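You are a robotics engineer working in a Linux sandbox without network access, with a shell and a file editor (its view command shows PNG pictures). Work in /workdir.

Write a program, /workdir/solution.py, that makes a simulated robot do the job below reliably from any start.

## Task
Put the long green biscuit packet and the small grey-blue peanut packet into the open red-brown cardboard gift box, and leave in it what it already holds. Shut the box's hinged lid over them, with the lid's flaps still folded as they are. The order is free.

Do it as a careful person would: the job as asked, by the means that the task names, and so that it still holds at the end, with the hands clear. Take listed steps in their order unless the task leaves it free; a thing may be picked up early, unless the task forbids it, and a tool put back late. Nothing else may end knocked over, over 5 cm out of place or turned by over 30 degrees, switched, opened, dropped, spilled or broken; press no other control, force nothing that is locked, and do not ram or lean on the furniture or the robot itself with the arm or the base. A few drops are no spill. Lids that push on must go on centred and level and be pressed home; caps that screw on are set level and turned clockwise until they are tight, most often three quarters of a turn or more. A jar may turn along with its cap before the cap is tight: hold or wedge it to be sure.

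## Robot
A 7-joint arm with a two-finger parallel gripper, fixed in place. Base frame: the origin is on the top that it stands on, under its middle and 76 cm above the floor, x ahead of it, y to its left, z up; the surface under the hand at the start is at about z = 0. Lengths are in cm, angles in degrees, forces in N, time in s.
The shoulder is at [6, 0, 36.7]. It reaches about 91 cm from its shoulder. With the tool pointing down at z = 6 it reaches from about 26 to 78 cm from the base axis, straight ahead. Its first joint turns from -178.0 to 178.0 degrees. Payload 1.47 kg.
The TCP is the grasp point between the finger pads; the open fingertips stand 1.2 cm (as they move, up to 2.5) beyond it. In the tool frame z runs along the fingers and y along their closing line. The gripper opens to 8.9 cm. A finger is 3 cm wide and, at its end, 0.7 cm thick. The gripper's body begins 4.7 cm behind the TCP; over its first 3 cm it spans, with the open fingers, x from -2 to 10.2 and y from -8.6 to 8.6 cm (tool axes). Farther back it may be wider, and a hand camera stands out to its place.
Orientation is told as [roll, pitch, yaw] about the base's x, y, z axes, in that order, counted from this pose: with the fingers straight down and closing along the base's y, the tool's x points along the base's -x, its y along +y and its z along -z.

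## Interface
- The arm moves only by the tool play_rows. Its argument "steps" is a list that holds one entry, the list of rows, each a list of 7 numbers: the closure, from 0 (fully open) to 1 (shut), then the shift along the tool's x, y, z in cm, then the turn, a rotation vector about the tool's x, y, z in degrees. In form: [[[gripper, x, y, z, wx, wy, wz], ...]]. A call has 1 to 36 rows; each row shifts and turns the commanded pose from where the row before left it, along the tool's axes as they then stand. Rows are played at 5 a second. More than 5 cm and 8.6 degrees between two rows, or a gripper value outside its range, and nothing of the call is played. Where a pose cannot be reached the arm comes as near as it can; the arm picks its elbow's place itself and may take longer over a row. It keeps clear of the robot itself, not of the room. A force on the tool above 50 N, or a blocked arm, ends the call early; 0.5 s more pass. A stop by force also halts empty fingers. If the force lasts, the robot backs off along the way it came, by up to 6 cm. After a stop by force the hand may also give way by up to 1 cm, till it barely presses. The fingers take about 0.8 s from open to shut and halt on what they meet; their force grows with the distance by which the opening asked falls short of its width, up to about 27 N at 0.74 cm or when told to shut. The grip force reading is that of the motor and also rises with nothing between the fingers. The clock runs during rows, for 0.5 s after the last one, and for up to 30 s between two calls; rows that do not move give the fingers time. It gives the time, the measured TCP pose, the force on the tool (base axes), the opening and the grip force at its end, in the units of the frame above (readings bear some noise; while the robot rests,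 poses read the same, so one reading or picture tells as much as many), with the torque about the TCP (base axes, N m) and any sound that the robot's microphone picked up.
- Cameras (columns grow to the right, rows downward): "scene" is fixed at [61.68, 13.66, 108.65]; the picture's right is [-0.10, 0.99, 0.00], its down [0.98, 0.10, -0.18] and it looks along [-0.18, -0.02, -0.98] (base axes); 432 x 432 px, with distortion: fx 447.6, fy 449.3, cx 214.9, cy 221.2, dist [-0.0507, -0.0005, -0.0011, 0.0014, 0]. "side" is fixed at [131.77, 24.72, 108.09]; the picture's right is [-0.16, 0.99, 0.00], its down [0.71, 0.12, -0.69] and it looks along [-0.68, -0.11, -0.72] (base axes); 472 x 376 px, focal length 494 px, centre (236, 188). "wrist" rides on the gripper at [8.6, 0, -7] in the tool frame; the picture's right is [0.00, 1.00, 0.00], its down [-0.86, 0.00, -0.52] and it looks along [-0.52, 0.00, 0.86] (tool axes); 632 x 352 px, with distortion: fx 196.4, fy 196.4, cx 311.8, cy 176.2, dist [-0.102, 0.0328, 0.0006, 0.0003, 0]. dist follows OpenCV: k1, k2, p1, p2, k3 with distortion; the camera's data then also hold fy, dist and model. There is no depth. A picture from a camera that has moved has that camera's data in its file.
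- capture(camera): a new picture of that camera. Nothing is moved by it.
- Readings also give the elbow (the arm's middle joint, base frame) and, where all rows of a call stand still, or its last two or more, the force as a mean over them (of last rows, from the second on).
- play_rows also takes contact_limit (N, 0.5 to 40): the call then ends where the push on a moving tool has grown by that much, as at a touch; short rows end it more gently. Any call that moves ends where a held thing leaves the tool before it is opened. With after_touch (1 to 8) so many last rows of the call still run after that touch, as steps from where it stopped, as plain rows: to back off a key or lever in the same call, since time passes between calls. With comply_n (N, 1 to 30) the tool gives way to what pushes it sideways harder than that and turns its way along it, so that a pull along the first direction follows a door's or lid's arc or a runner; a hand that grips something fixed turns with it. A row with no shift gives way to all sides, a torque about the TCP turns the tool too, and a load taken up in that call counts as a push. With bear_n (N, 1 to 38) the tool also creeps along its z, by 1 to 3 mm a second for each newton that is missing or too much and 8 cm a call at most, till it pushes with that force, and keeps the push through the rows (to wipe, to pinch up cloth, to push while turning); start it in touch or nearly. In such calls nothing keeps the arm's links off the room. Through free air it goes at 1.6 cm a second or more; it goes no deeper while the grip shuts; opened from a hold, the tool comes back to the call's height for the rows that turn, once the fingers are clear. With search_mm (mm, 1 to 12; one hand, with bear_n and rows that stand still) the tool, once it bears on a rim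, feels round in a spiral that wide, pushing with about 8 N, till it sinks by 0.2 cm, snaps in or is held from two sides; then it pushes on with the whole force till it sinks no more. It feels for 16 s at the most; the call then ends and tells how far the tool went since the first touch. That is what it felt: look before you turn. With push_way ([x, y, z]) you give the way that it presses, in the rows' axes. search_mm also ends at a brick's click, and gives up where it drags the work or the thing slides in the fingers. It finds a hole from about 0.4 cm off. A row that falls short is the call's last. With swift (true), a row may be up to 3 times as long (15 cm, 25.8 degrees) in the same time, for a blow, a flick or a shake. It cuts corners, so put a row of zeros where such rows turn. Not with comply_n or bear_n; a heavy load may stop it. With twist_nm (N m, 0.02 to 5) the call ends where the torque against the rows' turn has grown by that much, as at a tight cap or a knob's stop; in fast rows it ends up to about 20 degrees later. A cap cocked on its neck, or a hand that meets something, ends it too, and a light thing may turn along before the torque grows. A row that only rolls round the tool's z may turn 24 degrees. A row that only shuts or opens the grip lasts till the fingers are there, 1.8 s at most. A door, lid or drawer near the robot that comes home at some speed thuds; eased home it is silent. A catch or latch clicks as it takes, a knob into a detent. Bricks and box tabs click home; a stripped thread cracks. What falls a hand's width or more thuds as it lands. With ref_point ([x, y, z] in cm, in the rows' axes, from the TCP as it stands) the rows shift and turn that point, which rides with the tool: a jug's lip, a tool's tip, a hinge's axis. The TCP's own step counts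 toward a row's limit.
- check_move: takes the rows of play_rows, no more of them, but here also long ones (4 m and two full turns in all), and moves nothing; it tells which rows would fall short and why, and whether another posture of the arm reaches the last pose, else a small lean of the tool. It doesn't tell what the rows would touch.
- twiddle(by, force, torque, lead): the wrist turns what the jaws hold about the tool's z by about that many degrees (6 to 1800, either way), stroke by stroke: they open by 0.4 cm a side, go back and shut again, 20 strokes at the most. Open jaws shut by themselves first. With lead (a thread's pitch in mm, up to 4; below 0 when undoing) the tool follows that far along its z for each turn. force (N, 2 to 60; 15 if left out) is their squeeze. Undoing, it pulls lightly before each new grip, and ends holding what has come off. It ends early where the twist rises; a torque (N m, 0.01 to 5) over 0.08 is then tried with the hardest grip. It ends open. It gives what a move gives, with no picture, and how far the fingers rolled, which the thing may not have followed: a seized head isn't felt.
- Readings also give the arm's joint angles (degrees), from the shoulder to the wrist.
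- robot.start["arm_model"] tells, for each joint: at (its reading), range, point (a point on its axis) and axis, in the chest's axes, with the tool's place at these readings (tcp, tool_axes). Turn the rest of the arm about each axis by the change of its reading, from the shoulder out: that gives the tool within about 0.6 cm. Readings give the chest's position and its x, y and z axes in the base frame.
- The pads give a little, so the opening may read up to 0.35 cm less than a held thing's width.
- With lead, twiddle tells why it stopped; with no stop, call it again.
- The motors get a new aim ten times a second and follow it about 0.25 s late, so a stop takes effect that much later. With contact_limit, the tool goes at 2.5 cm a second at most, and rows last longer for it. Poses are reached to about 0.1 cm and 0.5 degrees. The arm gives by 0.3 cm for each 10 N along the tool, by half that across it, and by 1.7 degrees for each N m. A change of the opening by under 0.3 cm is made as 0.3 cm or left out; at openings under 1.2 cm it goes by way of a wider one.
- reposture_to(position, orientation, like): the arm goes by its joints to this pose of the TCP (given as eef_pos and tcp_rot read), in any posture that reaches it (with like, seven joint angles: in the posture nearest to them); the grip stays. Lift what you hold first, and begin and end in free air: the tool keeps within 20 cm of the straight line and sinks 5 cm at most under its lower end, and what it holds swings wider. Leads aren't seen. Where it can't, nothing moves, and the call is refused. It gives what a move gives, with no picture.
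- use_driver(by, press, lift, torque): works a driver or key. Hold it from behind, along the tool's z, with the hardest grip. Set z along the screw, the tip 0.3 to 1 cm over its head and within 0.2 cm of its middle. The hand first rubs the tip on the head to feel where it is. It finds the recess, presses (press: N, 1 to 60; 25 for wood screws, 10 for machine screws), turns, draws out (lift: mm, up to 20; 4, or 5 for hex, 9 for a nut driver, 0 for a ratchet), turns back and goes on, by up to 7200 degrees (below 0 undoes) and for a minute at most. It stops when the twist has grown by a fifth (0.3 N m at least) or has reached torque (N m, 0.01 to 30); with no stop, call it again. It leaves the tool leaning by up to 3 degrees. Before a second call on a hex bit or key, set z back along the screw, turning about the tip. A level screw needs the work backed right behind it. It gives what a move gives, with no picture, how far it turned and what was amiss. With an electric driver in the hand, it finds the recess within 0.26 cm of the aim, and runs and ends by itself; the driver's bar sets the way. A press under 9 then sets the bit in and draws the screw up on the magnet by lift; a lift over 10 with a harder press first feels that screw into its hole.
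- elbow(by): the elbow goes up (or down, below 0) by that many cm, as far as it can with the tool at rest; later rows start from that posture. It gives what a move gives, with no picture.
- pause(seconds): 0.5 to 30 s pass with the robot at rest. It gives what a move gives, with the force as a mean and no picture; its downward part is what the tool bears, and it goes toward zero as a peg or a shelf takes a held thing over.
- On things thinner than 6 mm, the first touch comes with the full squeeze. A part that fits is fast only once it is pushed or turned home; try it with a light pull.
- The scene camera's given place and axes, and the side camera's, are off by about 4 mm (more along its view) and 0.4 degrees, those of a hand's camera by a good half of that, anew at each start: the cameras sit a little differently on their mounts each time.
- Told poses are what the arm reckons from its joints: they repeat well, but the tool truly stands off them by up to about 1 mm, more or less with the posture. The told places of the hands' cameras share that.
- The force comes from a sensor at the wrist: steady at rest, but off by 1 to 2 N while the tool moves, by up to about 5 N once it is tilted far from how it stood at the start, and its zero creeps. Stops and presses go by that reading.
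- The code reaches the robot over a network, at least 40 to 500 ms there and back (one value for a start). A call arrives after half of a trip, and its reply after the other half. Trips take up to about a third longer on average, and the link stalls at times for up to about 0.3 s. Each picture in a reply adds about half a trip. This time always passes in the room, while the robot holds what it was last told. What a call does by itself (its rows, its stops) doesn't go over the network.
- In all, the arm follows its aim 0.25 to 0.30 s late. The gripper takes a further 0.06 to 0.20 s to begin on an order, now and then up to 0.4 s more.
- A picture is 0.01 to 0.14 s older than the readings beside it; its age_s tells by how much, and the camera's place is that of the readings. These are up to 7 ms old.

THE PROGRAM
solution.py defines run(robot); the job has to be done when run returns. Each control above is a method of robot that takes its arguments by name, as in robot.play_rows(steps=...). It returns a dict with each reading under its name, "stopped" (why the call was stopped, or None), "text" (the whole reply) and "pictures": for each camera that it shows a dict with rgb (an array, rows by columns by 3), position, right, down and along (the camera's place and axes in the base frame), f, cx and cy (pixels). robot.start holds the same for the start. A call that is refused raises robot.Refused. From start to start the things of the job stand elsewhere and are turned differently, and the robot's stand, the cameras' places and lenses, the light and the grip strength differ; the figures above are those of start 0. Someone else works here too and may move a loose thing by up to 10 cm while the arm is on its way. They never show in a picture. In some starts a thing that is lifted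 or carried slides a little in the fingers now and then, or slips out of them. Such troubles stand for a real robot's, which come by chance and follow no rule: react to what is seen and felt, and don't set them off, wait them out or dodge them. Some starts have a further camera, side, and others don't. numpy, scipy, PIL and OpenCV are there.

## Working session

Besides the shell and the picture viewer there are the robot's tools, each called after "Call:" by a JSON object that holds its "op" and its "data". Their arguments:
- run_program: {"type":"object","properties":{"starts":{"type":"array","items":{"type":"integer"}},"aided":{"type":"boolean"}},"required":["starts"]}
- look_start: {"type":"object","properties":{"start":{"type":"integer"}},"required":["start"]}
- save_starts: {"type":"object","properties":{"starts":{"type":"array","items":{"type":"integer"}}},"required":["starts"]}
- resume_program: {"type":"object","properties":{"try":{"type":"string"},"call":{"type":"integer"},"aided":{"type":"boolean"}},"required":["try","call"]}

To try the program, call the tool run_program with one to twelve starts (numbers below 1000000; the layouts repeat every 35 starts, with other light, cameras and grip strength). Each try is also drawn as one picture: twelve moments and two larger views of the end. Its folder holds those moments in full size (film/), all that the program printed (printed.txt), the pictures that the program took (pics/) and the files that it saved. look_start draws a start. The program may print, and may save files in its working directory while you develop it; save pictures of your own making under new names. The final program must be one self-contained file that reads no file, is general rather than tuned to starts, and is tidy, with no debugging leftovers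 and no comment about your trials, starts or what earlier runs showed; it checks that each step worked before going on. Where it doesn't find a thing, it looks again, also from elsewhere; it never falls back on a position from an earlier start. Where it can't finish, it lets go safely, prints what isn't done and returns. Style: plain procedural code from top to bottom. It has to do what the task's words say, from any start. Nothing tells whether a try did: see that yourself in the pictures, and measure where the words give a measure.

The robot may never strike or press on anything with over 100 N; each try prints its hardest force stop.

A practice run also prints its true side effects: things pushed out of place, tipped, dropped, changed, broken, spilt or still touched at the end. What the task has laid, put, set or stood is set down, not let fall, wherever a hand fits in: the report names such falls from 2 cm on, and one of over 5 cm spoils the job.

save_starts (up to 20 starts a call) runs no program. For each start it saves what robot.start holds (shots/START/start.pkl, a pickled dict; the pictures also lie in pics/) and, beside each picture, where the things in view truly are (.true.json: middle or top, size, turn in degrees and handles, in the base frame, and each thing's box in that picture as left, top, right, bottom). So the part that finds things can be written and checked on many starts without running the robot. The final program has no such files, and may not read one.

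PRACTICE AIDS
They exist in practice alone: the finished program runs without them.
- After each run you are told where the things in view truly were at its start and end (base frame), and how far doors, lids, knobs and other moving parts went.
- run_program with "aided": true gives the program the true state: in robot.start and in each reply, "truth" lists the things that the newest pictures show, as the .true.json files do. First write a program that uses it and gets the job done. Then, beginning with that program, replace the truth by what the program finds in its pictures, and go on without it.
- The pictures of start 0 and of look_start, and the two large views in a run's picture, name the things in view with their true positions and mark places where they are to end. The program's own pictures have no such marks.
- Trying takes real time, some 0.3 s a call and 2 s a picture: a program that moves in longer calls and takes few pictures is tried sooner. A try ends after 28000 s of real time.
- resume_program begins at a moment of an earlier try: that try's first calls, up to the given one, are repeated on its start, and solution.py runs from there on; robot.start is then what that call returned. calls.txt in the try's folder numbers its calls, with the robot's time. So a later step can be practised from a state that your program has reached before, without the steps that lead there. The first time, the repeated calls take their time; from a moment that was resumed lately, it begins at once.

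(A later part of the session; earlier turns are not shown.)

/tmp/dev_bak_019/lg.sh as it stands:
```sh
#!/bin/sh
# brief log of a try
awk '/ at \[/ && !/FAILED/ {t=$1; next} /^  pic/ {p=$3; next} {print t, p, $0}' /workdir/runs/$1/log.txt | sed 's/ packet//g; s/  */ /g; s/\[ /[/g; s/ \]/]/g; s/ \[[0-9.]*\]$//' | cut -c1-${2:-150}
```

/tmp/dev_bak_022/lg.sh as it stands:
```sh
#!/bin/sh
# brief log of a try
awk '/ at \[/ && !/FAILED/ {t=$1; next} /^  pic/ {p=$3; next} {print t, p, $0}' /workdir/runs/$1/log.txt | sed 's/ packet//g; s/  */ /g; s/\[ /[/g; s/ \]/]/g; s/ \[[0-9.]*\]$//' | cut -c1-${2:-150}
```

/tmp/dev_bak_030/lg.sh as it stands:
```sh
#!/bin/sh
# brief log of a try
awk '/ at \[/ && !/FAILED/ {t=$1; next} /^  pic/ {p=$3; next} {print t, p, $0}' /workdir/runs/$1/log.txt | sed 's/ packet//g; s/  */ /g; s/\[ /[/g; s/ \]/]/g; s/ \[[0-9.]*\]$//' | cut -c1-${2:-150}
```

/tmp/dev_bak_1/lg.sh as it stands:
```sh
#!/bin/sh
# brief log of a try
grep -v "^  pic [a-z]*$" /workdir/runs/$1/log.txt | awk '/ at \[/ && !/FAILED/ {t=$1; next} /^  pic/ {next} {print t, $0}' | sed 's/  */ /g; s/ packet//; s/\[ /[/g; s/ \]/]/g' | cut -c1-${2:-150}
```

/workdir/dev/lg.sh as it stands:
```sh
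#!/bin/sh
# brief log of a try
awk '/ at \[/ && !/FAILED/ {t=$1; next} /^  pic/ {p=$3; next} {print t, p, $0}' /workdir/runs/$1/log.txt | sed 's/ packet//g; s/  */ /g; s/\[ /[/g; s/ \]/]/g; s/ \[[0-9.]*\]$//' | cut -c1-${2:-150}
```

Call:
{"op": "run_program", "data": {"starts": [295,296,297,298,299,300,301,302,304,305,306,307]}}

```text
start 295: the program ran to its end; ended at 235 s after 80 calls; force stops 0; side effects: none; picture: runs/032_start295/film.png
truly, at the start (base frame, cm): biscuit packet middle [44.3, 54.5, 1.0], turned 83.0 degrees; gift box middle [43.5, 14.9, 3.2], turned 66.0 degrees; peanut packet middle [25.7, 24.2, 1.0], turned -173.0 degrees; box lid middle [35.9, 17.8, 13.0], turned to -10.0 degrees (shut 90.0, open -90.0); box tuck flap middle [36.1, 17.7, 19.7], turned to 102.0 degrees (shut 90.0, open 0.0); box right lid wing middle [41.3, 24.9, 13.0], turned to 88.0 degrees (shut 90.0, open 0.0); box left lid wing middle [34.3, 9.0, 13.0], turned to 88.0 degrees (shut 90.0, open 0.0); wafer bar middle [40.8, 8.7, 2.5], turned 66.0 degrees; handful of shredded paper middle [41.7, 10.8, 0.9], turned 66.0 degrees
truly, at the end (base frame, cm): biscuit packet middle [44.7, 15.3, 1.9]; gift box middle [43.5, 14.9, 3.2], turned 66.0 degrees; peanut packet middle [44.1, 14.5, 4.0]; box lid middle [43.3, 14.5, 6.4], turned to 90.0 degrees (shut 90.0, open -90.0); box right lid wing middle [46.4, 22.7, 4.4], turned to 88.0 degrees (shut 90.0, open 0.0); box tuck flap middle [49.3, 11.9, 5.1], turned to 102.0 degrees (shut 90.0, open 0.0); box left lid wing middle [39.4, 6.7, 4.4], turned to 88.0 degrees (shut 90.0, open 0.0); lower blank right front tab middle [54.9, 4.9, 0.1], turned to -0.0 degrees (shut 90.0, open 0.0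); upper blank right front tab middle [54.3, 3.5, 0.2], turned to -0.0 degrees (shut 90.0, open 0.0); upper blank front wall middle [62.2, 12.2, 0.2], turned to 0.0 degrees (shut 90.0, open 0.0); lower blank front wall middle [63.0, 13.3, 0.1], turned to 0.0 degrees (shut 90.0, open 0.0); gift with a red bow middle [29.5, -14.3, 10.0], turned -134.0 degrees; piece of tape middle [51.7, -13.2, 7.6], turned -142.0 degrees; upper blank left front tab middle [69.6, 21.2, 0.2], turned to 0.0 degrees (shut 90.0, open 0.0); lower blank right wall middle [62.3, -2.2, 0.1], turned to 0.0 degrees (shut 90.0, open 0.0); upper blank right wall middle [61.9, -3.3, 0.2], turned to 0.0 degrees (shut 90.0, open 0.0)
truly, parts that move: box lid turns from 90 (shut) to -90 (open) degrees: -10 at the start, -10 to 90 on the way, 90 at the end; box tuck flap turns from 90 (shut) to 0 (open) degrees: 102 at the start, 102 to 102 on the way, 102 at the end; box right lid wing turns from 90 (shut) to 0 (open) degrees: 88 at the start, 88 to 88 on the way, 88 at the end; box left lid wing turns from 90 (shut) to 0 (open) degrees: 88 at the start, 88 to 88 on the way, 88 at the end; upper blank right front tab turns from 90 (shut) to 0 (open) degrees: -0 at the start, -0 to -0 on the way, -0 at the end; lower blank right front tab turns from 90 (shut) to 0 (open) degrees: -0 at the start, -0 to -0 on the way, -0 at the end; upper blank front wall turns from 90 (shut) to 0 (open) degrees: 0 at the start, 0 to 0 on the way, 0 at the end; lower blank front wall turns from 90 (shut) to 0 (open) degrees: 0 at the start, 0 to 0 on the way, 0 at the end
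Done: both packets are in the box and its lid is shut.
cpu 97

start 296: the program ran to its end; ended at 200 s after 82 calls; force stops 0; side effects: none; picture: runs/032_start296/film.png
truly, at the start (base frame, cm): biscuit packet middle [53.9, 60.9, 1.0], turned 111.0 degrees; gift box middle [64.9, 33.7, 3.2], turned 47.0 degrees; peanut packet middle [34.1, 38.0, 1.0], turned -180.0 degrees; box lid middle [58.7, 38.9, 13.0], turned to -10.0 degrees (shut 90.0, open -90.0); box tuck flap middle [58.8, 38.8, 19.7], turned to 102.0 degrees (shut 90.0, open 0.0); box left lid wing middle [54.3, 31.1, 13.0], turned to 88.0 degrees (shut 90.0, open 0.0); gift with a red bow middle [57.8, 13.9, 10.0], turned -134.0 degrees; box right lid wing middle [66.1, 43.9, 13.0], turned to 88.0 degrees (shut 90.0, open 0.0); wafer bar middle [60.3, 28.8, 2.5], turned 47.0 degrees; maroon gift middle [58.0, 14.0, 3.2], turned -135.0 degrees; handful of shredded paper middle [61.9, 30.5, 0.9], turned 47.0 degrees
truly, at the end (base frame, cm): biscuit packet middle [67.9, 35.7, 1.0]; gift box middle [64.9, 33.7, 3.2], turned 47.0 degrees; peanut packet middle [65.3, 34.5, 2.8]; box lid middle [64.6, 33.5, 6.4], turned to 90.0 degrees (shut 90.0, open -90.0); box left lid wing middle [58.4, 27.3, 4.4], turned to 88.0 degrees (shut 90.0, open 0.0); box tuck flap middle [69.4, 29.0, 5.1], turned to 102.0 degrees (shut 90.0, open 0.0); box right lid wing middle [70.2, 40.1, 4.4], turned to 88.0 degrees (shut 90.0, open 0.0); wafer bar middle [60.3, 28.7, 2.5], turned 47.0 degrees; handful of shredded paper middle [61.9, 30.4, 0.9], turned 47.0 degrees; gift with a red bow middle [57.8, 13.9, 10.0], turned -134.0 degrees; maroon gift middle [58.0, 14.0, 3.2], turned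 -135.0 degrees; upper blank right front tab middle [82.6, 31.8, 0.2], turned to -0.0 degrees (shut 90.0, open 0.0); upper blank front wall middle [90.5, 40.5, 0.2], turned to 0.0 degrees (shut 90.0, open 0.0); lower blank front wall middle [91.3, 41.6, 0.1], turned to 0.0 degrees (shut 90.0, open 0.0); gift with a pink bow middle [71.3, 0.2, 10.0], turned -136.0 degrees; upper blank right wall middle [90.2, 24.9, 0.2], turned to 0.0 degrees (shut 90.0, open 0.0)
truly, parts that move: box lid turns from 90 (shut) to -90 (open) degrees: -10 at the start, -10 to 90 on the way, 90 at the end; box tuck flap turns from 90 (shut) to 0 (open) degrees: 102 at the start, 102 to 102 on the way, 102 at the end; box left lid wing turns from 90 (shut) to 0 (open) degrees: 88 at the start, 88 to 88 on the way, 88 at the end; box right lid wing turns from 90 (shut) to 0 (open) degrees: 88 at the start, 88 to 88 on the way, 88 at the end; upper blank right front tab turns from 90 (shut) to 0 (open) degrees: -0 at the start, -0 to -0 on the way, -0 at the end; lower blank right front tab turns from 90 (shut) to 0 (open) degrees: -0 at the start, -0 to -0 on the way, -0 at the end; tape roll turns from 0 (shut) to 360 (open) degrees: -0 at the start, -0 to -0 on the way, -0 at the end; upper blank front wall turns from 90 (shut) to 0 (open) degrees: 0 at the start, 0 to 0 on the way, 0 at the end
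Done: both packets are in the box and its lid is shut.
cpu 69

start 297: the program ran to its end; ended at 269 s after 96 calls; force stops 0; side effects: none; picture: runs/032_start297/film.png
truly, at the start (base frame, cm): biscuit packet middle [34.3, 26.5, 1.0], turned -44.0 degrees; gift box middle [48.8, 22.0, 3.2], turned 37.0 degrees; peanut packet middle [26.5, 16.8, 1.0], turned -40.0 degrees; box lid middle [43.6, 28.2, 13.0], turned to -10.0 degrees (shut 90.0, open -90.0); box tuck flap middle [43.6, 28.1, 19.7], turned to 102.0 degrees (shut 90.0, open 0.0); box left lid wing middle [37.9, 21.3, 13.0], turned to 88.0 degrees (shut 90.0, open 0.0); box right lid wing middle [51.7, 31.8, 13.0], turned to 88.0 degrees (shut 90.0, open 0.0)
truly, at the end (base frame, cm): biscuit packet middle [51.5, 24.3, 1.0]; gift box middle [48.8, 22.0, 3.2], turned 37.0 degrees; peanut packet middle [50.4, 22.3, 2.6]; box lid middle [48.4, 21.8, 6.4], turned to 90.0 degrees (shut 90.0, open -90.0); box left lid wing middle [41.2, 16.9, 4.4], turned to 88.0 degrees (shut 90.0, open 0.0); box tuck flap middle [52.3, 16.6, 5.1], turned to 102.0 degrees (shut 90.0, open 0.0); box right lid wing middle [55.1, 27.3, 4.4], turned to 88.0 degrees (shut 90.0, open 0.0); wafer bar middle [43.4, 17.9, 2.5], turned 37.0 degrees; handful of shredded paper middle [45.2, 19.3, 0.9], turned 37.0 degrees; upper blank front wall middle [62.2, 12.2, 0.2], turned to 0.0 degrees (shut 90.0, open 0.0); lower blank front wall middle [63.0, 13.3, 0.1], turned to 0.0 degrees (shut 90.0, open 0.0); lower blank right front tab middle [54.9, 4.9, 0.1], turned to -0.0 degrees (shut 90.0, open 0.0); upper blank right front tab middle [54.3, 3.5, 0.2], turned to -0.0 degrees (shut 90.0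, open 0.0); upper blank left front tab middle [69.6, 21.2, 0.2], turned to 0.0 degrees (shut 90.0, open 0.0); lower blank left front tab middle [70.7, 22.1, 0.1], turned to 0.0 degrees (shut 90.0, open 0.0); flat box blank middle [69.7, 5.7, 0.2], turned -131.0 degrees
truly, parts that move: box lid turns from 90 (shut) to -90 (open) degrees: -10 at the start, -10 to 90 on the way, 90 at the end; box tuck flap turns from 90 (shut) to 0 (open) degrees: 102 at the start, 102 to 102 on the way, 102 at the end; box left lid wing turns from 90 (shut) to 0 (open) degrees: 88 at the start, 88 to 88 on the way, 88 at the end; box right lid wing turns from 90 (shut) to 0 (open) degrees: 88 at the start, 88 to 88 on the way, 88 at the end; lower blank right front tab turns from 90 (shut) to 0 (open) degrees: -0 at the start, -0 to -0 on the way, -0 at the end; upper blank right front tab turns from 90 (shut) to 0 (open) degrees: -0 at the start, -0 to -0 on the way, -0 at the end; upper blank front wall turns from 90 (shut) to 0 (open) degrees: 0 at the start, 0 to 0 on the way, 0 at the end; lower blank front wall turns from 90 (shut) to 0 (open) degrees: 0 at the start, 0 to 0 on the way, 0 at the end
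drag biscuit packet 86.6 True
Done: both packets are in the box and its lid is shut.
cpu 97

start 298: the program ran to its end; ended at 197 s after 80 calls; force stops 0; side effects: none; picture: runs/032_start298/film.png
truly, at the start (base frame, cm): biscuit packet middle [46.8, 59.5, 1.0], turned -109.0 degrees; gift box middle [52.7, 34.0, 3.2], turned 155.0 degrees; peanut packet middle [35.5, 51.2, 1.0], turned 138.0 degrees; box lid middle [49.5, 26.5, 13.0], turned to -10.0 degrees (shut 90.0, open -90.0); box tuck flap middle [49.6, 26.6, 19.7], turned to 102.0 degrees (shut 90.0, open 0.0); box right lid wing middle [42.6, 32.1, 13.0], turned to 88.0 degrees (shut 90.0, open 0.0); box left lid wing middle [58.3, 24.6, 13.0], turned to 88.0 degrees (shut 90.0, open 0.0); wafer bar middle [58.7, 31.1, 2.5], turned 155.0 degrees; gift with a red bow middle [50.7, 6.9, 10.0], turned -134.0 degrees; handful of shredded paper middle [56.6, 32.1, 0.9], turned 155.0 degrees; maroon gift middle [50.9, 6.9, 3.2], turned -135.0 degrees
truly, at the end (base frame, cm): gift box middle [52.7, 34.0, 3.2], turned 155.0 degrees; peanut packet middle [50.9, 35.1, 2.7]; box lid middle [53.0, 33.7, 6.4], turned to 90.0 degrees (shut 90.0, open -90.0); box right lid wing middle [45.0, 37.1, 4.4], turned to 88.0 degrees (shut 90.0, open 0.0); box tuck flap middle [55.8, 39.7, 5.1], turned to 102.0 degrees (shut 90.0, open 0.0); box left lid wing middle [60.7, 29.7, 4.4], turned to 88.0 degrees (shut 90.0, open 0.0); wafer bar middle [58.8, 31.1, 2.5], turned 155.0 degrees; gift with a red bow middle [50.7, 6.9, 10.0], turned -134.0 degrees; maroon gift middle [50.9, 6.9, 3.2], turned -135.0 degrees; upper blank right front tab middle [75.5, 24.7, 0.2], turned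 to -0.0 degrees (shut 90.0, open 0.0); lower blank right front tab middle [76.1, 26.1, 0.1], turned to -0.0 degrees (shut 90.0, open 0.0); piece of tape middle [72.9, 8.0, 7.6], turned -142.0 degrees; upper blank front wall middle [83.4, 33.4, 0.2], turned to 0.0 degrees (shut 90.0, open 0.0)
truly, parts that move: box lid turns from 90 (shut) to -90 (open) degrees: -10 at the start, -10 to 90 on the way, 90 at the end; box tuck flap turns from 90 (shut) to 0 (open) degrees: 102 at the start, 102 to 102 on the way, 102 at the end; box right lid wing turns from 90 (shut) to 0 (open) degrees: 88 at the start, 88 to 88 on the way, 88 at the end; box left lid wing turns from 90 (shut) to 0 (open) degrees: 88 at the start, 88 to 88 on the way, 88 at the end; upper blank right front tab turns from 90 (shut) to 0 (open) degrees: -0 at the start, -0 to -0 on the way, -0 at the end; lower blank right front tab turns from 90 (shut) to 0 (open) degrees: -0 at the start, -0 to -0 on the way, -0 at the end; upper blank front wall turns from 90 (shut) to 0 (open) degrees: 0 at the start, 0 to 0 on the way, 0 at the end; lower blank front wall turns from 90 (shut) to 0 (open) degrees: 0 at the start, 0 to 0 on the way, 0 at the end
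Done: both packets are in the box and its lid is shut.
cpu 66

start 299: the program ran to its end; ended at 260 s after 99 calls; force stops 0; side effects: none; picture: runs/032_start299/film.png
truly, at the start (base frame, cm): biscuit packet middle [27.4, -41.5, 1.0], turned -20.0 degrees; gift box middle [32.2, -63.0, 3.2], turned -132.0 degrees; peanut packet middle [7.5, -20.5, 1.0], turned -94.0 degrees; box lid middle [38.4, -68.2, 13.0], turned to -10.0 degrees (shut 90.0, open -90.0); box tuck flap middle [38.3, -68.1, 19.7], turned to 102.0 degrees (shut 90.0, open 0.0); box left lid wing middle [42.8, -60.3, 13.0], turned to 88.0 degrees (shut 90.0, open 0.0); lower blank right front tab middle [4.9, -54.9, 0.1], turned to -0.0 degrees (shut 90.0, open 0.0); box right lid wing middle [31.1, -73.2, 13.0], turned to 88.0 degrees (shut 90.0, open 0.0); upper blank right front tab middle [3.5, -54.3, 0.2], turned to -0.0 degrees (shut 90.0, open 0.0); upper blank front wall middle [12.2, -62.2, 0.2], turned to 0.0 degrees (shut 90.0, open 0.0); wafer bar middle [36.7, -58.1, 2.5], turned -132.0 degrees; lower blank front wall middle [13.3, -63.0, 0.1], turned to 0.0 degrees (shut 90.0, open 0.0); handful of shredded paper middle [35.1, -59.8, 0.9], turned -132.0 degrees; gift with a red bow middle [-14.4, -29.5, 10.0], turned 136.0 degrees
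truly, at the end (base frame, cm): biscuit packet middle [30.0, -65.4, 1.0]; gift box middle [32.2, -63.0, 3.2], turned -132.0 degrees; peanut packet middle [30.1, -63.9, 2.7]; box lid middle [32.5, -62.8, 6.4], turned to 90.0 degrees (shut 90.0, open -90.0); box left lid wing middle [38.6, -56.6, 4.4], turned to 88.0 degrees (shut 90.0, open 0.0); box tuck flap middle [27.7, -58.4, 5.1], turned to 102.0 degrees (shut 90.0, open 0.0); wafer bar middle [36.7, -58.1, 2.5], turned -132.0 degrees; handful of shredded paper middle [35.1, -59.8, 0.9], turned -132.0 degrees; box right lid wing middle [27.0, -69.5, 4.4], turned to 88.0 degrees (shut 90.0, open 0.0); upper blank left front tab middle [21.2, -69.6, 0.2], turned to 0.0 degrees (shut 90.0, open 0.0); lower blank left front tab middle [22.1, -70.8, 0.1], turned to 0.0 degrees (shut 90.0, open 0.0); lower blank front wall middle [13.3, -63.0, 0.1], turned to 0.0 degrees (shut 90.0, open 0.0); upper blank front wall middle [12.2, -62.2, 0.2], turned to 0.0 degrees (shut 90.0, open 0.0); upper blank left wall middle [14.7, -77.5, 0.2], turned to 0.0 degrees (shut 90.0, open 0.0); lower blank left wall middle [15.3, -78.4, 0.1], turned to 0.0 degrees (shut 90.0, open 0.0); lower blank right front tab middle [4.9, -54.9, 0.1], turned to -0.0 degrees (shut 90.0, open 0.0)
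truly, parts that move: box lid turns from 90 (shut) to -90 (open) degrees: -10 at the start, -10 to 90 on the way, 90 at the end; box tuck flap turns from 90 (shut) to 0 (open) degrees: 102 at the start, 102 to 102 on the way, 102 at the end; box left lid wing turns from 90 (shut) to 0 (open) degrees: 88 at the start, 88 to 88 on the way, 88 at the end; lower blank right front tab turns from 90 (shut) to 0 (open) degrees: -0 at the start, -0 to -0 on the way, -0 at the end; box right lid wing turns from 90 (shut) to 0 (open) degrees: 88 at the start, 88 to 88 on the way, 88 at the end; upper blank right front tab turns from 90 (shut) to 0 (open) degrees: -0 at the start, -0 to -0 on the way, -0 at the end; upper blank front wall turns from 90 (shut) to 0 (open) degrees: 0 at the start, 0 to 0 on the way, 0 at the end; lower blank front wall turns from 90 (shut) to 0 (open) degrees: 0 at the start, 0 to 0 on the way, 0 at the end
drag peanut packet 152.2 True
reposture refused 152.2 [  7.7  -26.68  28.  ]
reposture refused 160.3 [  8.65 -26.75  28.  ]
Done: both packets are in the box and its lid is shut.
cpu 108

start 300: the program ran to its end; ended at 239 s after 102 calls; force stops 0; side effects: none; picture: runs/032_start300/film.png
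truly, at the start (base frame, cm): biscuit packet middle [48.7, -42.5, 1.0], turned -170.0 degrees; gift box middle [9.1, -40.5, 3.2], turned 162.0 degrees; peanut packet middle [11.1, -17.7, 1.0], turned -96.0 degrees; box lid middle [7.0, -48.3, 13.0], turned to -10.0 degrees (shut 90.0, open -90.0); box left lid wing middle [15.9, -49.0, 13.0], turned to 88.0 degrees (shut 90.0, open 0.0); box tuck flap middle [7.0, -48.2, 19.7], turned to 102.0 degrees (shut 90.0, open 0.0); wafer bar middle [15.5, -42.5, 2.5], turned 162.0 degrees
truly, at the end (base frame, cm): biscuit packet middle [5.8, -39.1, 1.0]; gift box middle [9.1, -40.5, 3.2], turned 162.0 degrees; peanut packet middle [7.7, -38.1, 2.6]; box lid middle [9.4, -40.7, 6.4], turned to 90.0 degrees (shut 90.0, open -90.0); box tuck flap middle [11.5, -34.4, 5.1], turned to 102.0 degrees (shut 90.0, open 0.0); box left lid wing middle [17.6, -43.7, 4.4], turned to 88.0 degrees (shut 90.0, open 0.0); wafer bar middle [15.5, -42.5, 2.5], turned 162.0 degrees; box right lid wing middle [1.1, -38.4, 4.4], turned to 88.0 degrees (shut 90.0, open 0.0); handful of shredded paper middle [13.3, -41.8, 0.9], turned 162.0 degrees; lower blank right front tab middle [4.9, -54.9, 0.1], turned to -0.0 degrees (shut 90.0, open 0.0); upper blank right front tab middle [3.5, -54.3, 0.2], turned to -0.0 degrees (shut 90.0, open 0.0); gift with a red bow middle [-14.4, -29.5, 10.0], turned 136.0 degrees; upper blank front wall middle [12.2, -62.2, 0.2], turned to 0.0 degrees (shut 90.0, open 0.0); lower blank front wall middle [13.3, -63.0, 0.1], turned to 0.0 degrees (shut 90.0, open 0.0); maroon gift middle [-14.3, -29.7, 3.2], turned 134.0 degrees; lower blank right wall middle [-2.2, -62.3, 0.1], turned to 0.0 degrees (shut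 90.0, open 0.0)
truly, parts that move: box lid turns from 90 (shut) to -90 (open) degrees: -10 at the start, -10 to 90 on the way, 90 at the end; box left lid wing turns from 90 (shut) to 0 (open) degrees: 88 at the start, 88 to 88 on the way, 88 at the end; box tuck flap turns from 90 (shut) to 0 (open) degrees: 102 at the start, 102 to 102 on the way, 102 at the end; box right lid wing turns from 90 (shut) to 0 (open) degrees: 88 at the start, 88 to 88 on the way, 88 at the end; upper blank right front tab turns from 90 (shut) to 0 (open) degrees: -0 at the start, -0 to -0 on the way, -0 at the end; lower blank right front tab turns from 90 (shut) to 0 (open) degrees: -0 at the start, -0 to -0 on the way, -0 at the end; upper blank right wall turns from 90 (shut) to 0 (open) degrees: 0 at the start, 0 to 0 on the way, 0 at the end; tape roll turns from 0 (shut) to 360 (open) degrees: -0 at the start, -0 to -0 on the way, -0 at the end
reposture refused 85.1 [  9.2  -22.99  28.  ]
failed move 136.1 stopped in row 11: the force on the tool changed by as much as was ask
drag peanut packet 144.0 True
reposture refused 144.0 [ 16.24 -24.78  28.  ]
reposture refused 151.5 [ 16.58 -24.07  28.  ]
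failed move 171.1 stopped in row 19: the force on the tool changed by as much as was ask
Done: both packets are in the box and its lid is shut.
cpu 97

start 301: the program ran to its end; ended at 257 s after 94 calls; force stops 0; side effects: none; picture: runs/032_start301/film.png
truly, at the start (base frame, cm): biscuit packet middle [66.7, 55.2, 1.0], turned 94.0 degrees; gift box middle [58.9, 36.3, 3.2], turned 33.0 degrees; peanut packet middle [25.2, 16.2, 1.0], turned -77.0 degrees; box lid middle [54.2, 42.9, 13.0], turned to -10.0 degrees (shut 90.0, open -90.0); gift with a red bow middle [50.7, 6.9, 10.0], turned -134.0 degrees; box left lid wing middle [48.0, 36.4, 13.0], turned to 88.0 degrees (shut 90.0, open 0.0); box tuck flap middle [54.2, 42.8, 19.7], turned to 102.0 degrees (shut 90.0, open 0.0); maroon gift middle [50.9, 6.9, 3.2], turned -135.0 degrees
truly, at the end (base frame, cm): biscuit packet middle [61.9, 38.1, 1.0]; gift box middle [58.9, 36.3, 3.2], turned 33.0 degrees; peanut packet middle [61.5, 36.8, 2.7]; box lid middle [58.5, 36.2, 6.4], turned to 90.0 degrees (shut 90.0, open -90.0); box left lid wing middle [51.0, 31.8, 4.4], turned to 88.0 degrees (shut 90.0, open 0.0); box tuck flap middle [62.0, 30.6, 5.1], turned to 102.0 degrees (shut 90.0, open 0.0); box right lid wing middle [65.6, 41.2, 4.4], turned to 88.0 degrees (shut 90.0, open 0.0); wafer bar middle [53.2, 32.6, 2.5], turned 33.0 degrees; handful of shredded paper middle [55.2, 33.9, 0.9], turned 33.0 degrees; gift with a red bow middle [50.7, 6.9, 10.0], turned -134.0 degrees; lower blank right front tab middle [76.1, 26.1, 0.1], turned to -0.0 degrees (shut 90.0, open 0.0); upper blank right front tab middle [75.5, 24.7, 0.2], turned to -0.0 degrees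 (shut 90.0, open 0.0); maroon gift middle [50.9, 6.9, 3.2], turned -135.0 degrees; upper blank front wall middle [83.4, 33.4, 0.2], turned to 0.0 degrees (shut 90.0, open 0.0); lower blank front wall middle [84.2, 34.5, 0.1], turned to 0.0 degrees (shut 90.0, open 0.0); piece of tape middle [72.9, 8.0, 7.6], turned -142.0 degrees
truly, parts that move: box lid turns from 90 (shut) to -90 (open) degrees: -10 at the start, -10 to 90 on the way, 90 at the end; box left lid wing turns from 90 (shut) to 0 (open) degrees: 88 at the start, 88 to 88 on the way, 88 at the end; box tuck flap turns from 90 (shut) to 0 (open) degrees: 102 at the start, 102 to 102 on the way, 102 at the end; box right lid wing turns from 90 (shut) to 0 (open) degrees: 88 at the start, 88 to 88 on the way, 88 at the end; upper blank right front tab turns from 90 (shut) to 0 (open) degrees: -0 at the start, -0 to -0 on the way, -0 at the end; lower blank right front tab turns from 90 (shut) to 0 (open) degrees: -0 at the start, -0 to -0 on the way, -0 at the end; upper blank front wall turns from 90 (shut) to 0 (open) degrees: 0 at the start, 0 to 0 on the way, 0 at the end; lower blank front wall turns from 90 (shut) to 0 (open) degrees: 0 at the start, 0 to 0 on the way, 0 at the end
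drag biscuit packet 88.0 True
Done: both packets are in the box and its lid is shut.
cpu 107

start 302: the program ran to its end; ended at 187 s after 80 calls; force stops 0; side effects: none; picture: runs/032_start302/film.png
truly, at the start (base frame, cm): biscuit packet middle [47.7, 56.5, 1.0], turned 132.0 degrees; gift box middle [51.1, 31.5, 3.2], turned -89.0 degrees; peanut packet middle [17.2, 28.4, 1.0], turned -103.0 degrees; box lid middle [59.2, 32.0, 13.0], turned to -10.0 degrees (shut 90.0, open -90.0)
truly, at the end (base frame, cm): biscuit packet middle [51.3, 28.1, 1.0]; gift box middle [51.1, 31.5, 3.2], turned -89.0 degrees; peanut packet middle [50.4, 29.3, 2.8]; box lid middle [51.2, 31.9, 6.4], turned to 90.0 degrees (shut 90.0, open -90.0); box tuck flap middle [44.7, 31.8, 5.1], turned to 102.0 degrees (shut 90.0, open 0.0); box left lid wing middle [51.5, 40.6, 4.4], turned to 88.0 degrees (shut 90.0, open 0.0); wafer bar middle [51.0, 38.2, 2.5], turned -89.0 degrees; box right lid wing middle [51.7, 23.2, 4.4], turned to 88.0 degrees (shut 90.0, open 0.0); handful of shredded paper middle [51.1, 35.9, 0.9], turned -89.0 degrees; lower blank front wall middle [66.6, 16.9, 0.1], turned to 0.0 degrees (shut 90.0, open 0.0); upper blank front wall middle [65.7, 15.7, 0.2], turned to 0.0 degrees (shut 90.0, open 0.0); upper blank left front tab middle [73.2, 24.8, 0.2], turned to 0.0 degrees (shut 90.0, open 0.0); lower blank left front tab middle [74.3, 25.7, 0.1], turned to 0.0 degrees (shut 90.0, open 0.0); upper blank right front tab middle [57.9, 7.0, 0.2], turned to -0.0 degrees (shut 90.0, open 0.0)
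truly, parts that move: box lid turns from 90 (shut) to -90 (open) degrees: -10 at the start, -10 to 90 on the way, 90 at the end; box tuck flap turns from 90 (shut) to 0 (open) degrees: 102 at the start, 102 to 102 on the way, 102 at the end; box right lid wing turns from 90 (shut) to 0 (open) degrees: 88 at the start, 88 to 88 on the way, 88 at the end; box left lid wing turns from 90 (shut) to 0 (open) degrees: 88 at the start, 88 to 88 on the way, 88 at the end; upper blank front wall turns from 90 (shut) to 0 (open) degrees: 0 at the start, 0 to 0 on the way, 0 at the end; lower blank front wall turns from 90 (shut) to 0 (open) degrees: 0 at the start, 0 to 0 on the way, 0 at the end; lower blank right front tab turns from 90 (shut) to 0 (open) degrees: -0 at the start, -0 to -0 on the way, -0 at the end; upper blank right front tab turns from 90 (shut) to 0 (open) degrees: -0 at the start, -0 to -0 on the way, -0 at the end
Done: both packets are in the box and its lid is shut.
cpu 66

start 304: the program ran to its end; ended at 269 s after 94 calls; force stops 0; side effects: none; picture: runs/032_start304/film.png
truly, at the start (base frame, cm): biscuit packet middle [57.0, 53.0, 1.0], turned -165.0 degrees; gift box middle [47.0, 30.7, 3.2], turned 51.0 degrees; peanut packet middle [18.0, 21.6, 1.0], turned 166.0 degrees; box lid middle [40.4, 35.4, 13.0], turned to -10.0 degrees (shut 90.0, open -90.0); box left lid wing middle [36.6, 27.4, 13.0], turned to 88.0 degrees (shut 90.0, open 0.0); box tuck flap middle [40.5, 35.3, 19.7], turned to 102.0 degrees (shut 90.0, open 0.0); gift with a red bow middle [33.0, -10.8, 10.0], turned -134.0 degrees; wafer bar middle [42.8, 25.4, 2.5], turned 51.0 degrees; piece of tape middle [55.2, -9.7, 7.6], turned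 -142.0 degrees; box right lid wing middle [47.5, 40.9, 13.0], turned to 88.0 degrees (shut 90.0, open 0.0); maroon gift middle [33.2, -10.7, 3.2], turned -135.0 degrees; handful of shredded paper middle [44.2, 27.2, 0.9], turned 51.0 degrees
truly, at the end (base frame, cm): biscuit packet middle [49.1, 33.2, 1.0]; gift box middle [47.0, 30.7, 3.2], turned 51.0 degrees; peanut packet middle [48.7, 31.9, 2.7]; box lid middle [46.7, 30.4, 6.4], turned to 90.0 degrees (shut 90.0, open -90.0); box left lid wing middle [40.9, 23.9, 4.4], turned to 88.0 degrees (shut 90.0, open 0.0); box right lid wing middle [51.8, 37.4, 4.4], turned to 88.0 degrees (shut 90.0, open 0.0); box tuck flap middle [51.8, 26.3, 5.1], turned to 102.0 degrees (shut 90.0, open 0.0); wafer bar middle [42.8, 25.4, 2.5], turned 51.0 degrees; handful of shredded paper middle [44.2, 27.2, 0.9], turned 51.0 degrees; upper blank front wall middle [65.7, 15.7, 0.2], turned to 0.0 degrees (shut 90.0, open 0.0); lower blank front wall middle [66.6, 16.9, 0.1], turned to 0.0 degrees (shut 90.0, open 0.0); lower blank right front tab middle [58.4, 8.4, 0.1], turned to -0.0 degrees (shut 90.0, open 0.0); upper blank right front tab middle [57.9, 7.0, 0.2], turned to -0.0 degrees (shut 90.0, open 0.0); upper blank left front tab middle [73.2, 24.8, 0.2], turned to 0.0 degrees (shut 90.0, open 0.0); lower blank left front tab middle [74.3, 25.7, 0.1], turned to 0.0 degrees (shut 90.0, open 0.0)
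truly, parts that move: box lid turns from 90 (shut) to -90 (open) degrees: -10 at the start, -10 to 90 on the way, 90 at the end; box left lid wing turns from 90 (shut) to 0 (open) degrees: 88 at the start, 88 to 88 on the way, 88 at the end; box tuck flap turns from 90 (shut) to 0 (open) degrees: 102 at the start, 102 to 102 on the way, 102 at the end; box right lid wing turns from 90 (shut) to 0 (open) degrees: 88 at the start, 88 to 88 on the way, 88 at the end; lower blank right front tab turns from 90 (shut) to 0 (open) degrees: -0 at the start, -0 to -0 on the way, -0 at the end; upper blank front wall turns from 90 (shut) to 0 (open) degrees: 0 at the start, 0 to 0 on the way, 0 at the end; lower blank front wall turns from 90 (shut) to 0 (open) degrees: 0 at the start, 0 to 0 on the way, 0 at the end; upper blank right front tab turns from 90 (shut) to 0 (open) degrees: -0 at the start, -0 to -0 on the way, -0 at the end
drag peanut packet 165.6 True
Done: both packets are in the box and its lid is shut.
cpu 99

start 305: the program ran to its end; ended at 190 s after 80 calls; force stops 0; side effects: none; picture: runs/032_start305/film.png
truly, at the start (base frame, cm): biscuit packet middle [52.2, 41.9, 1.0], turned 139.0 degrees; gift box middle [45.3, 18.5, 3.2], turned 161.0 degrees; peanut packet middle [27.7, 28.3, 1.0], turned 12.0 degrees; box lid middle [43.0, 10.8, 13.0], turned to -10.0 degrees (shut 90.0, open -90.0); box tuck flap middle [43.0, 10.9, 19.7], turned to 102.0 degrees (shut 90.0, open 0.0); box left lid wing middle [51.9, 9.8, 13.0], turned to 88.0 degrees (shut 90.0, open 0.0); box right lid wing middle [35.5, 15.6, 13.0], turned to 88.0 degrees (shut 90.0, open 0.0); gift with a red bow middle [29.5, -14.3, 10.0], turned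 -134.0 degrees; piece of tape middle [51.7, -13.2, 7.6], turned -142.0 degrees; wafer bar middle [51.6, 16.3, 2.5], turned 161.0 degrees; upper blank right front tab middle [54.3, 3.5, 0.2], turned to -0.0 degrees (shut 90.0, open 0.0); tape roll middle [57.4, -20.6, 7.8], turned to -0.0 degrees (shut 0.0, open 360.0); lower blank right front tab middle [54.9, 4.9, 0.1], turned to -0.0 degrees (shut 90.0, open 0.0); maroon gift middle [29.7, -14.3, 3.2], turned -135.0 degrees; handful of shredded paper middle [49.4, 17.1, 0.9], turned 161.0 degrees; gift with a pink bow middle [43.0, -28.1, 10.0], turned -136.0 degrees
truly, at the end (base frame, cm): biscuit packet middle [42.0, 19.5, 1.0]; gift box middle [45.3, 18.6, 3.2], turned 161.0 degrees; peanut packet middle [43.1, 20.3, 2.8]; box lid middle [45.7, 18.3, 6.4], turned to 90.0 degrees (shut 90.0, open -90.0); box tuck flap middle [47.8, 24.5, 5.1], turned to 102.0 degrees (shut 90.0, open 0.0); box right lid wing middle [37.3, 20.9, 4.4], turned to 88.0 degrees (shut 90.0, open 0.0); box left lid wing middle [53.7, 15.1, 4.4], turned to 88.0 degrees (shut 90.0, open 0.0); wafer bar middle [51.7, 16.3, 2.5], turned 161.0 degrees; handful of shredded paper middle [49.5, 17.1, 0.9], turned 161.0 degrees; lower blank right front tab middle [54.9, 4.9, 0.1], turned to -0.0 degrees (shut 90.0, open 0.0); upper blank right front tab middle [54.3, 3.5, 0.2], turned to -0.0 degrees (shut 90.0, open 0.0); upper blank front wall middle [62.2, 12.2, 0.2], turned to 0.0 degrees (shut 90.0, open 0.0); lower blank front wall middle [63.0, 13.3, 0.1], turned to 0.0 degrees (shut 90.0, open 0.0); upper blank left front tab middle [69.6, 21.2, 0.2], turned to 0.0 degrees (shut 90.0, open 0.0); lower blank left front tab middle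 [70.7, 22.1, 0.1], turned to 0.0 degrees (shut 90.0, open 0.0); piece of tape middle [51.7, -13.2, 7.6], turned -142.0 degrees
truly, parts that move: box lid turns from 90 (shut) to -90 (open) degrees: -10 at the start, -10 to 90 on the way, 90 at the end; box tuck flap turns from 90 (shut) to 0 (open) degrees: 102 at the start, 102 to 102 on the way, 102 at the end; box left lid wing turns from 90 (shut) to 0 (open) degrees: 88 at the start, 88 to 88 on the way, 88 at the end; box right lid wing turns from 90 (shut) to 0 (open) degrees: 88 at the start, 88 to 88 on the way, 88 at the end; upper blank right front tab turns from 90 (shut) to 0 (open) degrees: -0 at the start, -0 to -0 on the way, -0 at the end; tape roll turns from 0 (shut) to 360 (open) degrees: -0 at the start, -0 to -0 on the way, -0 at the end; lower blank right front tab turns from 90 (shut) to 0 (open) degrees: -0 at the start, -0 to -0 on the way, -0 at the end; upper blank front wall turns from 90 (shut) to 0 (open) degrees: 0 at the start, 0 to 0 on the way, 0 at the end
Done: both packets are in the box and its lid is shut.
cpu 60

start 306: the program ran to its end; ended at 266 s after 94 calls; force stops 0; side effects: none; picture: runs/032_start306/film.png
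truly, at the start (base frame, cm): biscuit packet middle [88.4, 3.9, 1.0], turned 74.0 degrees; gift box middle [84.3, -17.3, 3.2], turned 172.0 degrees; peanut packet middle [35.2, 6.4, 1.0], turned 4.0 degrees; box lid middle [83.5, -25.4, 13.0], turned to -10.0 degrees (shut 90.0, open -90.0)
truly, at the end (base frame, cm): biscuit packet middle [83.1, -15.5, 1.8]; gift box middle [84.3, -17.3, 3.2], turned 172.0 degrees; peanut packet middle [82.6, -18.3, 2.9]; box lid middle [84.7, -17.5, 6.4], turned to 90.0 degrees (shut 90.0, open -90.0); box tuck flap middle [85.7, -11.0, 5.1], turned to 102.0 degrees (shut 90.0, open 0.0); box right lid wing middle [76.1, -16.6, 4.4], turned to 88.0 degrees (shut 90.0, open 0.0); box left lid wing middle [93.3, -19.1, 4.4], turned to 88.0 degrees (shut 90.0, open 0.0); wafer bar middle [91.0, -18.3, 2.5], turned 172.0 degrees; handful of shredded paper middle [88.7, -18.0, 0.9], turned 172.0 degrees; upper blank front wall middle [82.6, -35.4, 0.2], turned to 0.0 degrees (shut 90.0, open 0.0); lower blank front wall middle [84.0, -35.2, 0.1], turned to 0.0 degrees (shut 90.0, open 0.0); lower blank right front tab middle [72.3, -35.4, 0.1], turned to -0.0 degrees (shut 90.0, open 0.0); upper blank right front tab middle [70.9, -35.9, 0.2], turned to -0.0 degrees (shut 90.0, open 0.0); upper blank left front tab middle [94.2, -34.2, 0.2], turned to 0.0 degrees (shut 90.0, open 0.0); lower blank left front tab middle [95.7, -34.4, 0.1], turned to 0.0 degrees (shut 90.0, open 0.0); flat box blank middle [83.3, -45.3, 0.2], turned -176.0 degrees
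truly, parts that move: box lid turns from 90 (shut) to -90 (open) degrees: -10 at the start, -10 to 90 on the way, 90 at the end; box tuck flap turns from 90 (shut) to 0 (open) degrees: 102 at the start, 102 to 102 on the way, 102 at the end; box right lid wing turns from 90 (shut) to 0 (open) degrees: 88 at the start, 88 to 88 on the way, 88 at the end; box left lid wing turns from 90 (shut) to 0 (open) degrees: 88 at the start, 88 to 88 on the way, 88 at the end; upper blank front wall turns from 90 (shut) to 0 (open) degrees: 0 at the start, 0 to 0 on the way, 0 at the end; lower blank right front tab turns from 90 (shut) to 0 (open) degrees: -0 at the start, -0 to -0 on the way, -0 at the end; upper blank right front tab turns from 90 (shut) to 0 (open) degrees: -0 at the start, -0 to -0 on the way, -0 at the end; upper blank left front tab turns from 90 (shut) to 0 (open) degrees: 0 at the start, 0 to 0 on the way, 0 at the end
drag biscuit packet 87.4 True
Done: both packets are in the box and its lid is shut.
cpu 117

start 307: the program ran to its end; ended at 384 s after 128 calls; force stops 0; side effects: none; picture: runs/032_start307/film.png
truly, at the start (base frame, cm): biscuit packet middle [55.1, 62.9, 1.0], turned -31.0 degrees; gift box middle [52.5, 19.4, 3.2], turned -106.0 degrees; peanut packet middle [20.7, 26.4, 1.0], turned -141.0 degrees; box lid middle [60.4, 17.5, 13.0], turned to -10.0 degrees (shut 90.0, open -90.0); box tuck flap middle [60.2, 17.6, 19.7], turned to 102.0 degrees (shut 90.0, open 0.0); box left lid wing middle [60.9, 26.4, 13.0], turned to 88.0 degrees (shut 90.0, open 0.0); box right lid wing middle [55.9, 9.8, 13.0], turned to 88.0 degrees (shut 90.0, open 0.0); wafer bar middle [54.4, 25.9, 2.5], turned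 -106.0 degrees; handful of shredded paper middle [53.7, 23.6, 0.9], turned -106.0 degrees
truly, at the end (base frame, cm): gift box middle [52.5, 19.4, 3.2], turned -106.0 degrees; peanut packet middle [50.8, 17.5, 2.7]; box lid middle [52.7, 19.8, 6.4], turned to 90.0 degrees (shut 90.0, open -90.0); box tuck flap middle [46.4, 21.6, 5.1], turned to 102.0 degrees (shut 90.0, open 0.0); box left lid wing middle [55.5, 28.0, 4.4], turned to 88.0 degrees (shut 90.0, open 0.0); box right lid wing middle [50.6, 11.3, 4.4], turned to 88.0 degrees (shut 90.0, open 0.0); lower blank right front tab middle [62.0, 12.0, 0.1], turned to -0.0 degrees (shut 90.0, open 0.0); upper blank right front tab middle [61.4, 10.6, 0.2], turned to -0.0 degrees (shut 90.0, open 0.0); upper blank front wall middle [69.3, 19.2, 0.2], turned to 0.0 degrees (shut 90.0, open 0.0); lower blank front wall middle [70.1, 20.4, 0.1], turned to 0.0 degrees (shut 90.0, open 0.0); piece of tape middle [58.8, -6.1, 7.6], turned -142.0 degrees; gift with a red bow middle [36.6, -7.3, 10.0], turned -134.0 degrees; lower blank right wall middle [69.4, 4.9, 0.1], turned to 0.0 degrees (shut 90.0, open 0.0); upper blank left front tab middle [76.7, 28.3, 0.2], turned to 0.0 degrees (shut 90.0, open 0.0); upper blank right wall middle [69.0, 3.7, 0.2], turned to 0.0 degrees (shut 90.0, open 0.0); lower blank left front tab middle [77.8, 29.2, 0.1], turned to 0.0 degrees (shut 90.0, open 0.0)
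truly, parts that move: box lid turns from 90 (shut) to -90 (open) degrees: -10 at the start, -10 to 90 on the way, 90 at the end; box tuck flap turns from 90 (shut) to 0 (open) degrees: 102 at the start, 102 to 102 on the way, 102 at the end; box left lid wing turns from 90 (shut) to 0 (open) degrees: 88 at the start, 88 to 88 on the way, 88 at the end; box right lid wing turns from 90 (shut) to 0 (open) degrees: 88 at the start, 88 to 88 on the way, 88 at the end; upper blank right front tab turns from 90 (shut) to 0 (open) degrees: -0 at the start, -0 to -0 on the way, -0 at the end; lower blank right front tab turns from 90 (shut) to 0 (open) degrees: -0 at the start, -0 to -0 on the way, -0 at the end; upper blank front wall turns from 90 (shut) to 0 (open) degrees: 0 at the start, 0 to 0 on the way, 0 at the end; lower blank front wall turns from 90 (shut) to 0 (open) degrees: 0 at the start, 0 to 0 on the way, 0 at the end
drag biscuit packet 81.8 True
drag peanut packet 209.1 True
not held 246.1
Done: both packets are in the box and its lid is shut.
cpu 124
```

```bash
cd /workdir/dev; ./lg.sh 032_start307 140 | awk '$1>200'; echo; ./lg.sh 032_start300 170 | awk '$1>125 && $1<185'; grep -h -- "-0.70" ../runs/032_start*/log.txt | sed 's/.*->//' | tr -d '\n'
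```

```text
209.1 #33 find_packets (peanut) -> (([23.8 27. 220. 1.3] 0.86) ([12.4 -51.6 320. 1.3] 0.66) ([78.4 60. 40. 1.3] 0.62) ([23.2 -48.6 320. 1.3]
218.6 #35 fit_packet (peanut [23.8 27. 220. 1.3] 14.00) -> ([24.2 27.55 216. 1.3] 0.91)
218.6 #35 fit_packet (peanut [23.8 27. 220. 1.3] 14.00) -> ([24.1 27.55 216. 1.3] 0.90)
218.6 #35 right_colour (peanut [24.2 27.55 216. 1.3]) -> True
218.6 #35 plan_transfer (peanut [24.2 27.55 216. 1.3]) -> ([0.39 -0.12 -1.02 0.09 3.51 0.22 3.3 -87.18 -4.1 -7.99] 1.86)
229.4 #36 box_moved () -> False
232.7 #37 fit_packet (peanut [24.2 27.55 216. 1.3] 3.00) -> ([24. 27.5 216. 1.3] 0.90)
232.7 #37 lies_at (peanut [24.2 27.55 216. 1.3]) -> True
246.1 #39 held [-0.95 -0.1 1.33] swing 1.4 q 0.86
256.9 #42 find_packets (peanut) -> (([23.2 27. 220. 1.3] 0.82) ([78.4 60. 40. 1.3] 0.62) ([12.4 -51.6 60. 1.3] 0.48) ([22. -49.2 320. 1.3] 0
266.2 #44 fit_packet (peanut [23.2 27. 220. 1.3] 14.00) -> ([24. 27.55 216. 1.3] 0.86)
266.2 #44 fit_packet (peanut [23.2 27. 220. 1.3] 14.00) -> ([24. 27.55 216. 1.3] 0.87)
266.2 #44 right_colour (peanut [24. 27.55 216. 1.3]) -> True
266.2 #44 plan_transfer (peanut [24. 27.55 216. 1.3]) -> ([180.26 -0.16 -0.03 0.37 3.53 -0.03 3.21 -90.1 -2.25 -5.01] 1.83)
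277.3 #45 fit_box 1 ([52.79 19.73 252.85 100.] 0.77) before 91/103 after 93
277.3 #45 box_moved () -> False
280.6 #46 fit_packet (peanut [24. 27.55 216. 1.3] 3.00) -> ([24.35 27.35 216. 1.3] 0.83)
280.6 #46 lies_at (peanut [24. 27.55 216. 1.3]) -> True
293.6 #48 held [-0.21 0.01 0.49] swing 0.2 q 0.92
297.6 #48 plan_place (peanut) -> ([2.56 -0.88 3.16 0.78 7.05 -4.39] 1.36)
297.6 #48 in_reach () -> True
319.6 #49 held [0.07 -0.08 0.19] swing -0.4 q 0.90
319.6 #50 fit_box 1 ([52.72 18.98 253.2 100.] 0.27) before 30/44 after 33
319.6 #50 box_moved () -> False
319.6 #50 adjust_place (peanut [2.56 -0.88 3.16 0.78 7.05 -4.39]) -> ([2.53 -1.09 3.19 1.51 4.67 -2.09] 1.36)
325.3 #51 held [-0.05 0.05 0.09] swing -0.1 q 0.94
325.3 #51 adjust_place (peanut [2.53 -1.09 3.19 1.51 4.67 -2.09]) -> ([2.59 -1.06 3.18 0.45 5.1 -2.81] 1.37)
330.0 #51 note_packed (peanut <15>) -> None
335.2 #51 lay_in_box (peanut) -> True
339.6 #52 fit_packet (peanut 6.00 -0.70) -> ([2.55 -1.2 88. 3.3] 0.89)
339.6 #52 note_packed (peanut <15>) -> None
339.6 #52 seen_in_box (peanut) -> True
339.6 #52 plan_lid () -> ([0.01 11. -89.87 -0.02 0.03] 0.00)
351.3 #53 fit_box 1 ([52.58 19.81 253.55 100.] 0.53) before 62/69 after 64
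351.3 #53 box_moved () -> False
356.6 #53 367.1 at [48.75, 20.87, 8.88] [0.1, -0.1, -15.9] gap 0.0 F [-0.3, 0.3, 1.3] J [24, 26, 2, 127, -2, 26, -137] FAILED [48.73 20.87 8
383.1 #55 fit_lid ([52.72 19.73 253.95 100.] <32>) -> ([52.57 19.73 253.95 4.] 0.91)

131.1 #24 fit_packet (peanut [11. -17.75 264. 1.3] 3.00) -> ([11.1 -17.8 264. 1.3] 0.86)
131.1 #24 lies_at (peanut [11. -17.75 264. 1.3]) -> True
133.1 #24 136.1 at [11.47, -18.65, 3.31] [-22.3, 8.6, -148.9] gap 0.0 F [-0.4, -0.3, 2.4] J [-72, 18, -2, 161, 6, 25, -113] FAILED [11.44 -18.57 3.17] stopped in row 11: 
144.0 #27 find_packets (peanut) -> (([16. -24. 260. 1.3] 0.83) ([22.6 -69.6 220. 1.3] 0.51) ([52. -71.4 280. 1.3] 0.42) ([32.2 -30.6 0. 1.3] 0.41))
144.0 #27 in_reach () -> True
144.0 #27 in_reach () -> True
151.5 #29 fit_packet (peanut [16. -24. 260. 1.3] 14.00) -> ([16.4 -24. 264. 1.3] 0.88)
151.5 #29 fit_packet (peanut [16. -24. 260. 1.3] 14.00) -> ([16.25 -24. 264. 1.3] 0.87)
151.5 #29 right_colour (peanut [16.4 -24. 264. 1.3]) -> True
151.5 #29 plan_transfer (peanut [16.4 -24. 264. 1.3]) -> ([180.65 0.75 0.2 0.57 3.34 -0.04 3.21 -90.18 -1.5 -5.55] 2.04)
151.5 #29 in_reach () -> True
151.5 #29 in_reach () -> True
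162.8 #30 fit_box 1 ([9.37 -40.38 161.8 100.] 0.72) before 85/107 after 86
162.8 #30 box_moved () -> False
165.9 #31 fit_packet (peanut [16.4 -24. 264. 1.3] 3.00) -> ([16.35 -23.95 266. 1.3] 0.84)
165.9 #31 lies_at (peanut [16.4 -24. 264. 1.3]) -> True
165.9 #31 171.1 at [16.29, -24.07, 1.5] [0.1, 0.8, -5.4] gap 8.29 F [-0.4, 0.2, 0.5] J [-61, 25, -12, 164, -27, -9, 141] FAILED [16.38 -24. 1.69] stopped in row 19: the f
177.3 #33 held [0.12 -0.02 -0.07] swing -0.1 q 0.97
180.3 #33 plan_place (peanut) -> ([2.44 -1.09 3.33 -0.59 5.43 -2.88] 1.62)
180.3 #33 in_reach () -> True
 ([ 1.35 -1.2  90.    1.3 ] 0.67) [0.9] ([  0.8  -1.2 268.    1.3] 0.83) [1.0] ([  4.    -0.65 174.     1.3 ] 0.78) [0.9] ([1.2 0.4 0.  3.3] 0.81) [0.9] ([3.75 0.15 0.   3.3 ] 0.72) [0.8] ([  1.9  -0.8 274.    2.3] 0.88) [0.9] ([3.35 0.15 0.   3.3 ] 0.70) [0.8] ([ 2.15 -0.25 -4.    4.3 ] 0.88) [0.9] ([ 3.2  -0.25  0.    3.3 ] 0.68) [0.9] ([ 2.   -1.05 90.    4.3 ] 0.90) [0.8] ([ 3.6  -0.25  2.    3.3 ] 0.69) [0.9] ([ 2.15 -1.85 86.    1.3 ] 0.87) [0.8] ([  3.75   0.   176.     2.3 ] 0.81) [0.8] ([  2.95  -1.05 268.     2.3 ] 0.85) [0.9] ([3.75 0.15 2.   2.3 ] 0.77) [0.8] ([ 2.8  -1.05 88.    2.3 ] 0.86) [0.9] ([  3.6   0.  180.    2.3] 0.81) [0.8] ([ 2.15 -0.65 88.    2.3 ] 0.90) [1.1] ([ 3.6   0.15 -2.    3.3 ] 0.73) [0.9] ([  2.95  -0.8  180.     3.3 ] 0.89) [0.9] ([ 2.   -1.75 90.    1.3 ] 0.61) [0.8] ([  1.5    2.15 170.     1.3 ] 0.61) [0.8] ([  3.75   0.4  184.     2.3 ] 0.81) [0.8] ([ 2.55 -1.2  88.    3.3 ] 0.89) [1.3]
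```

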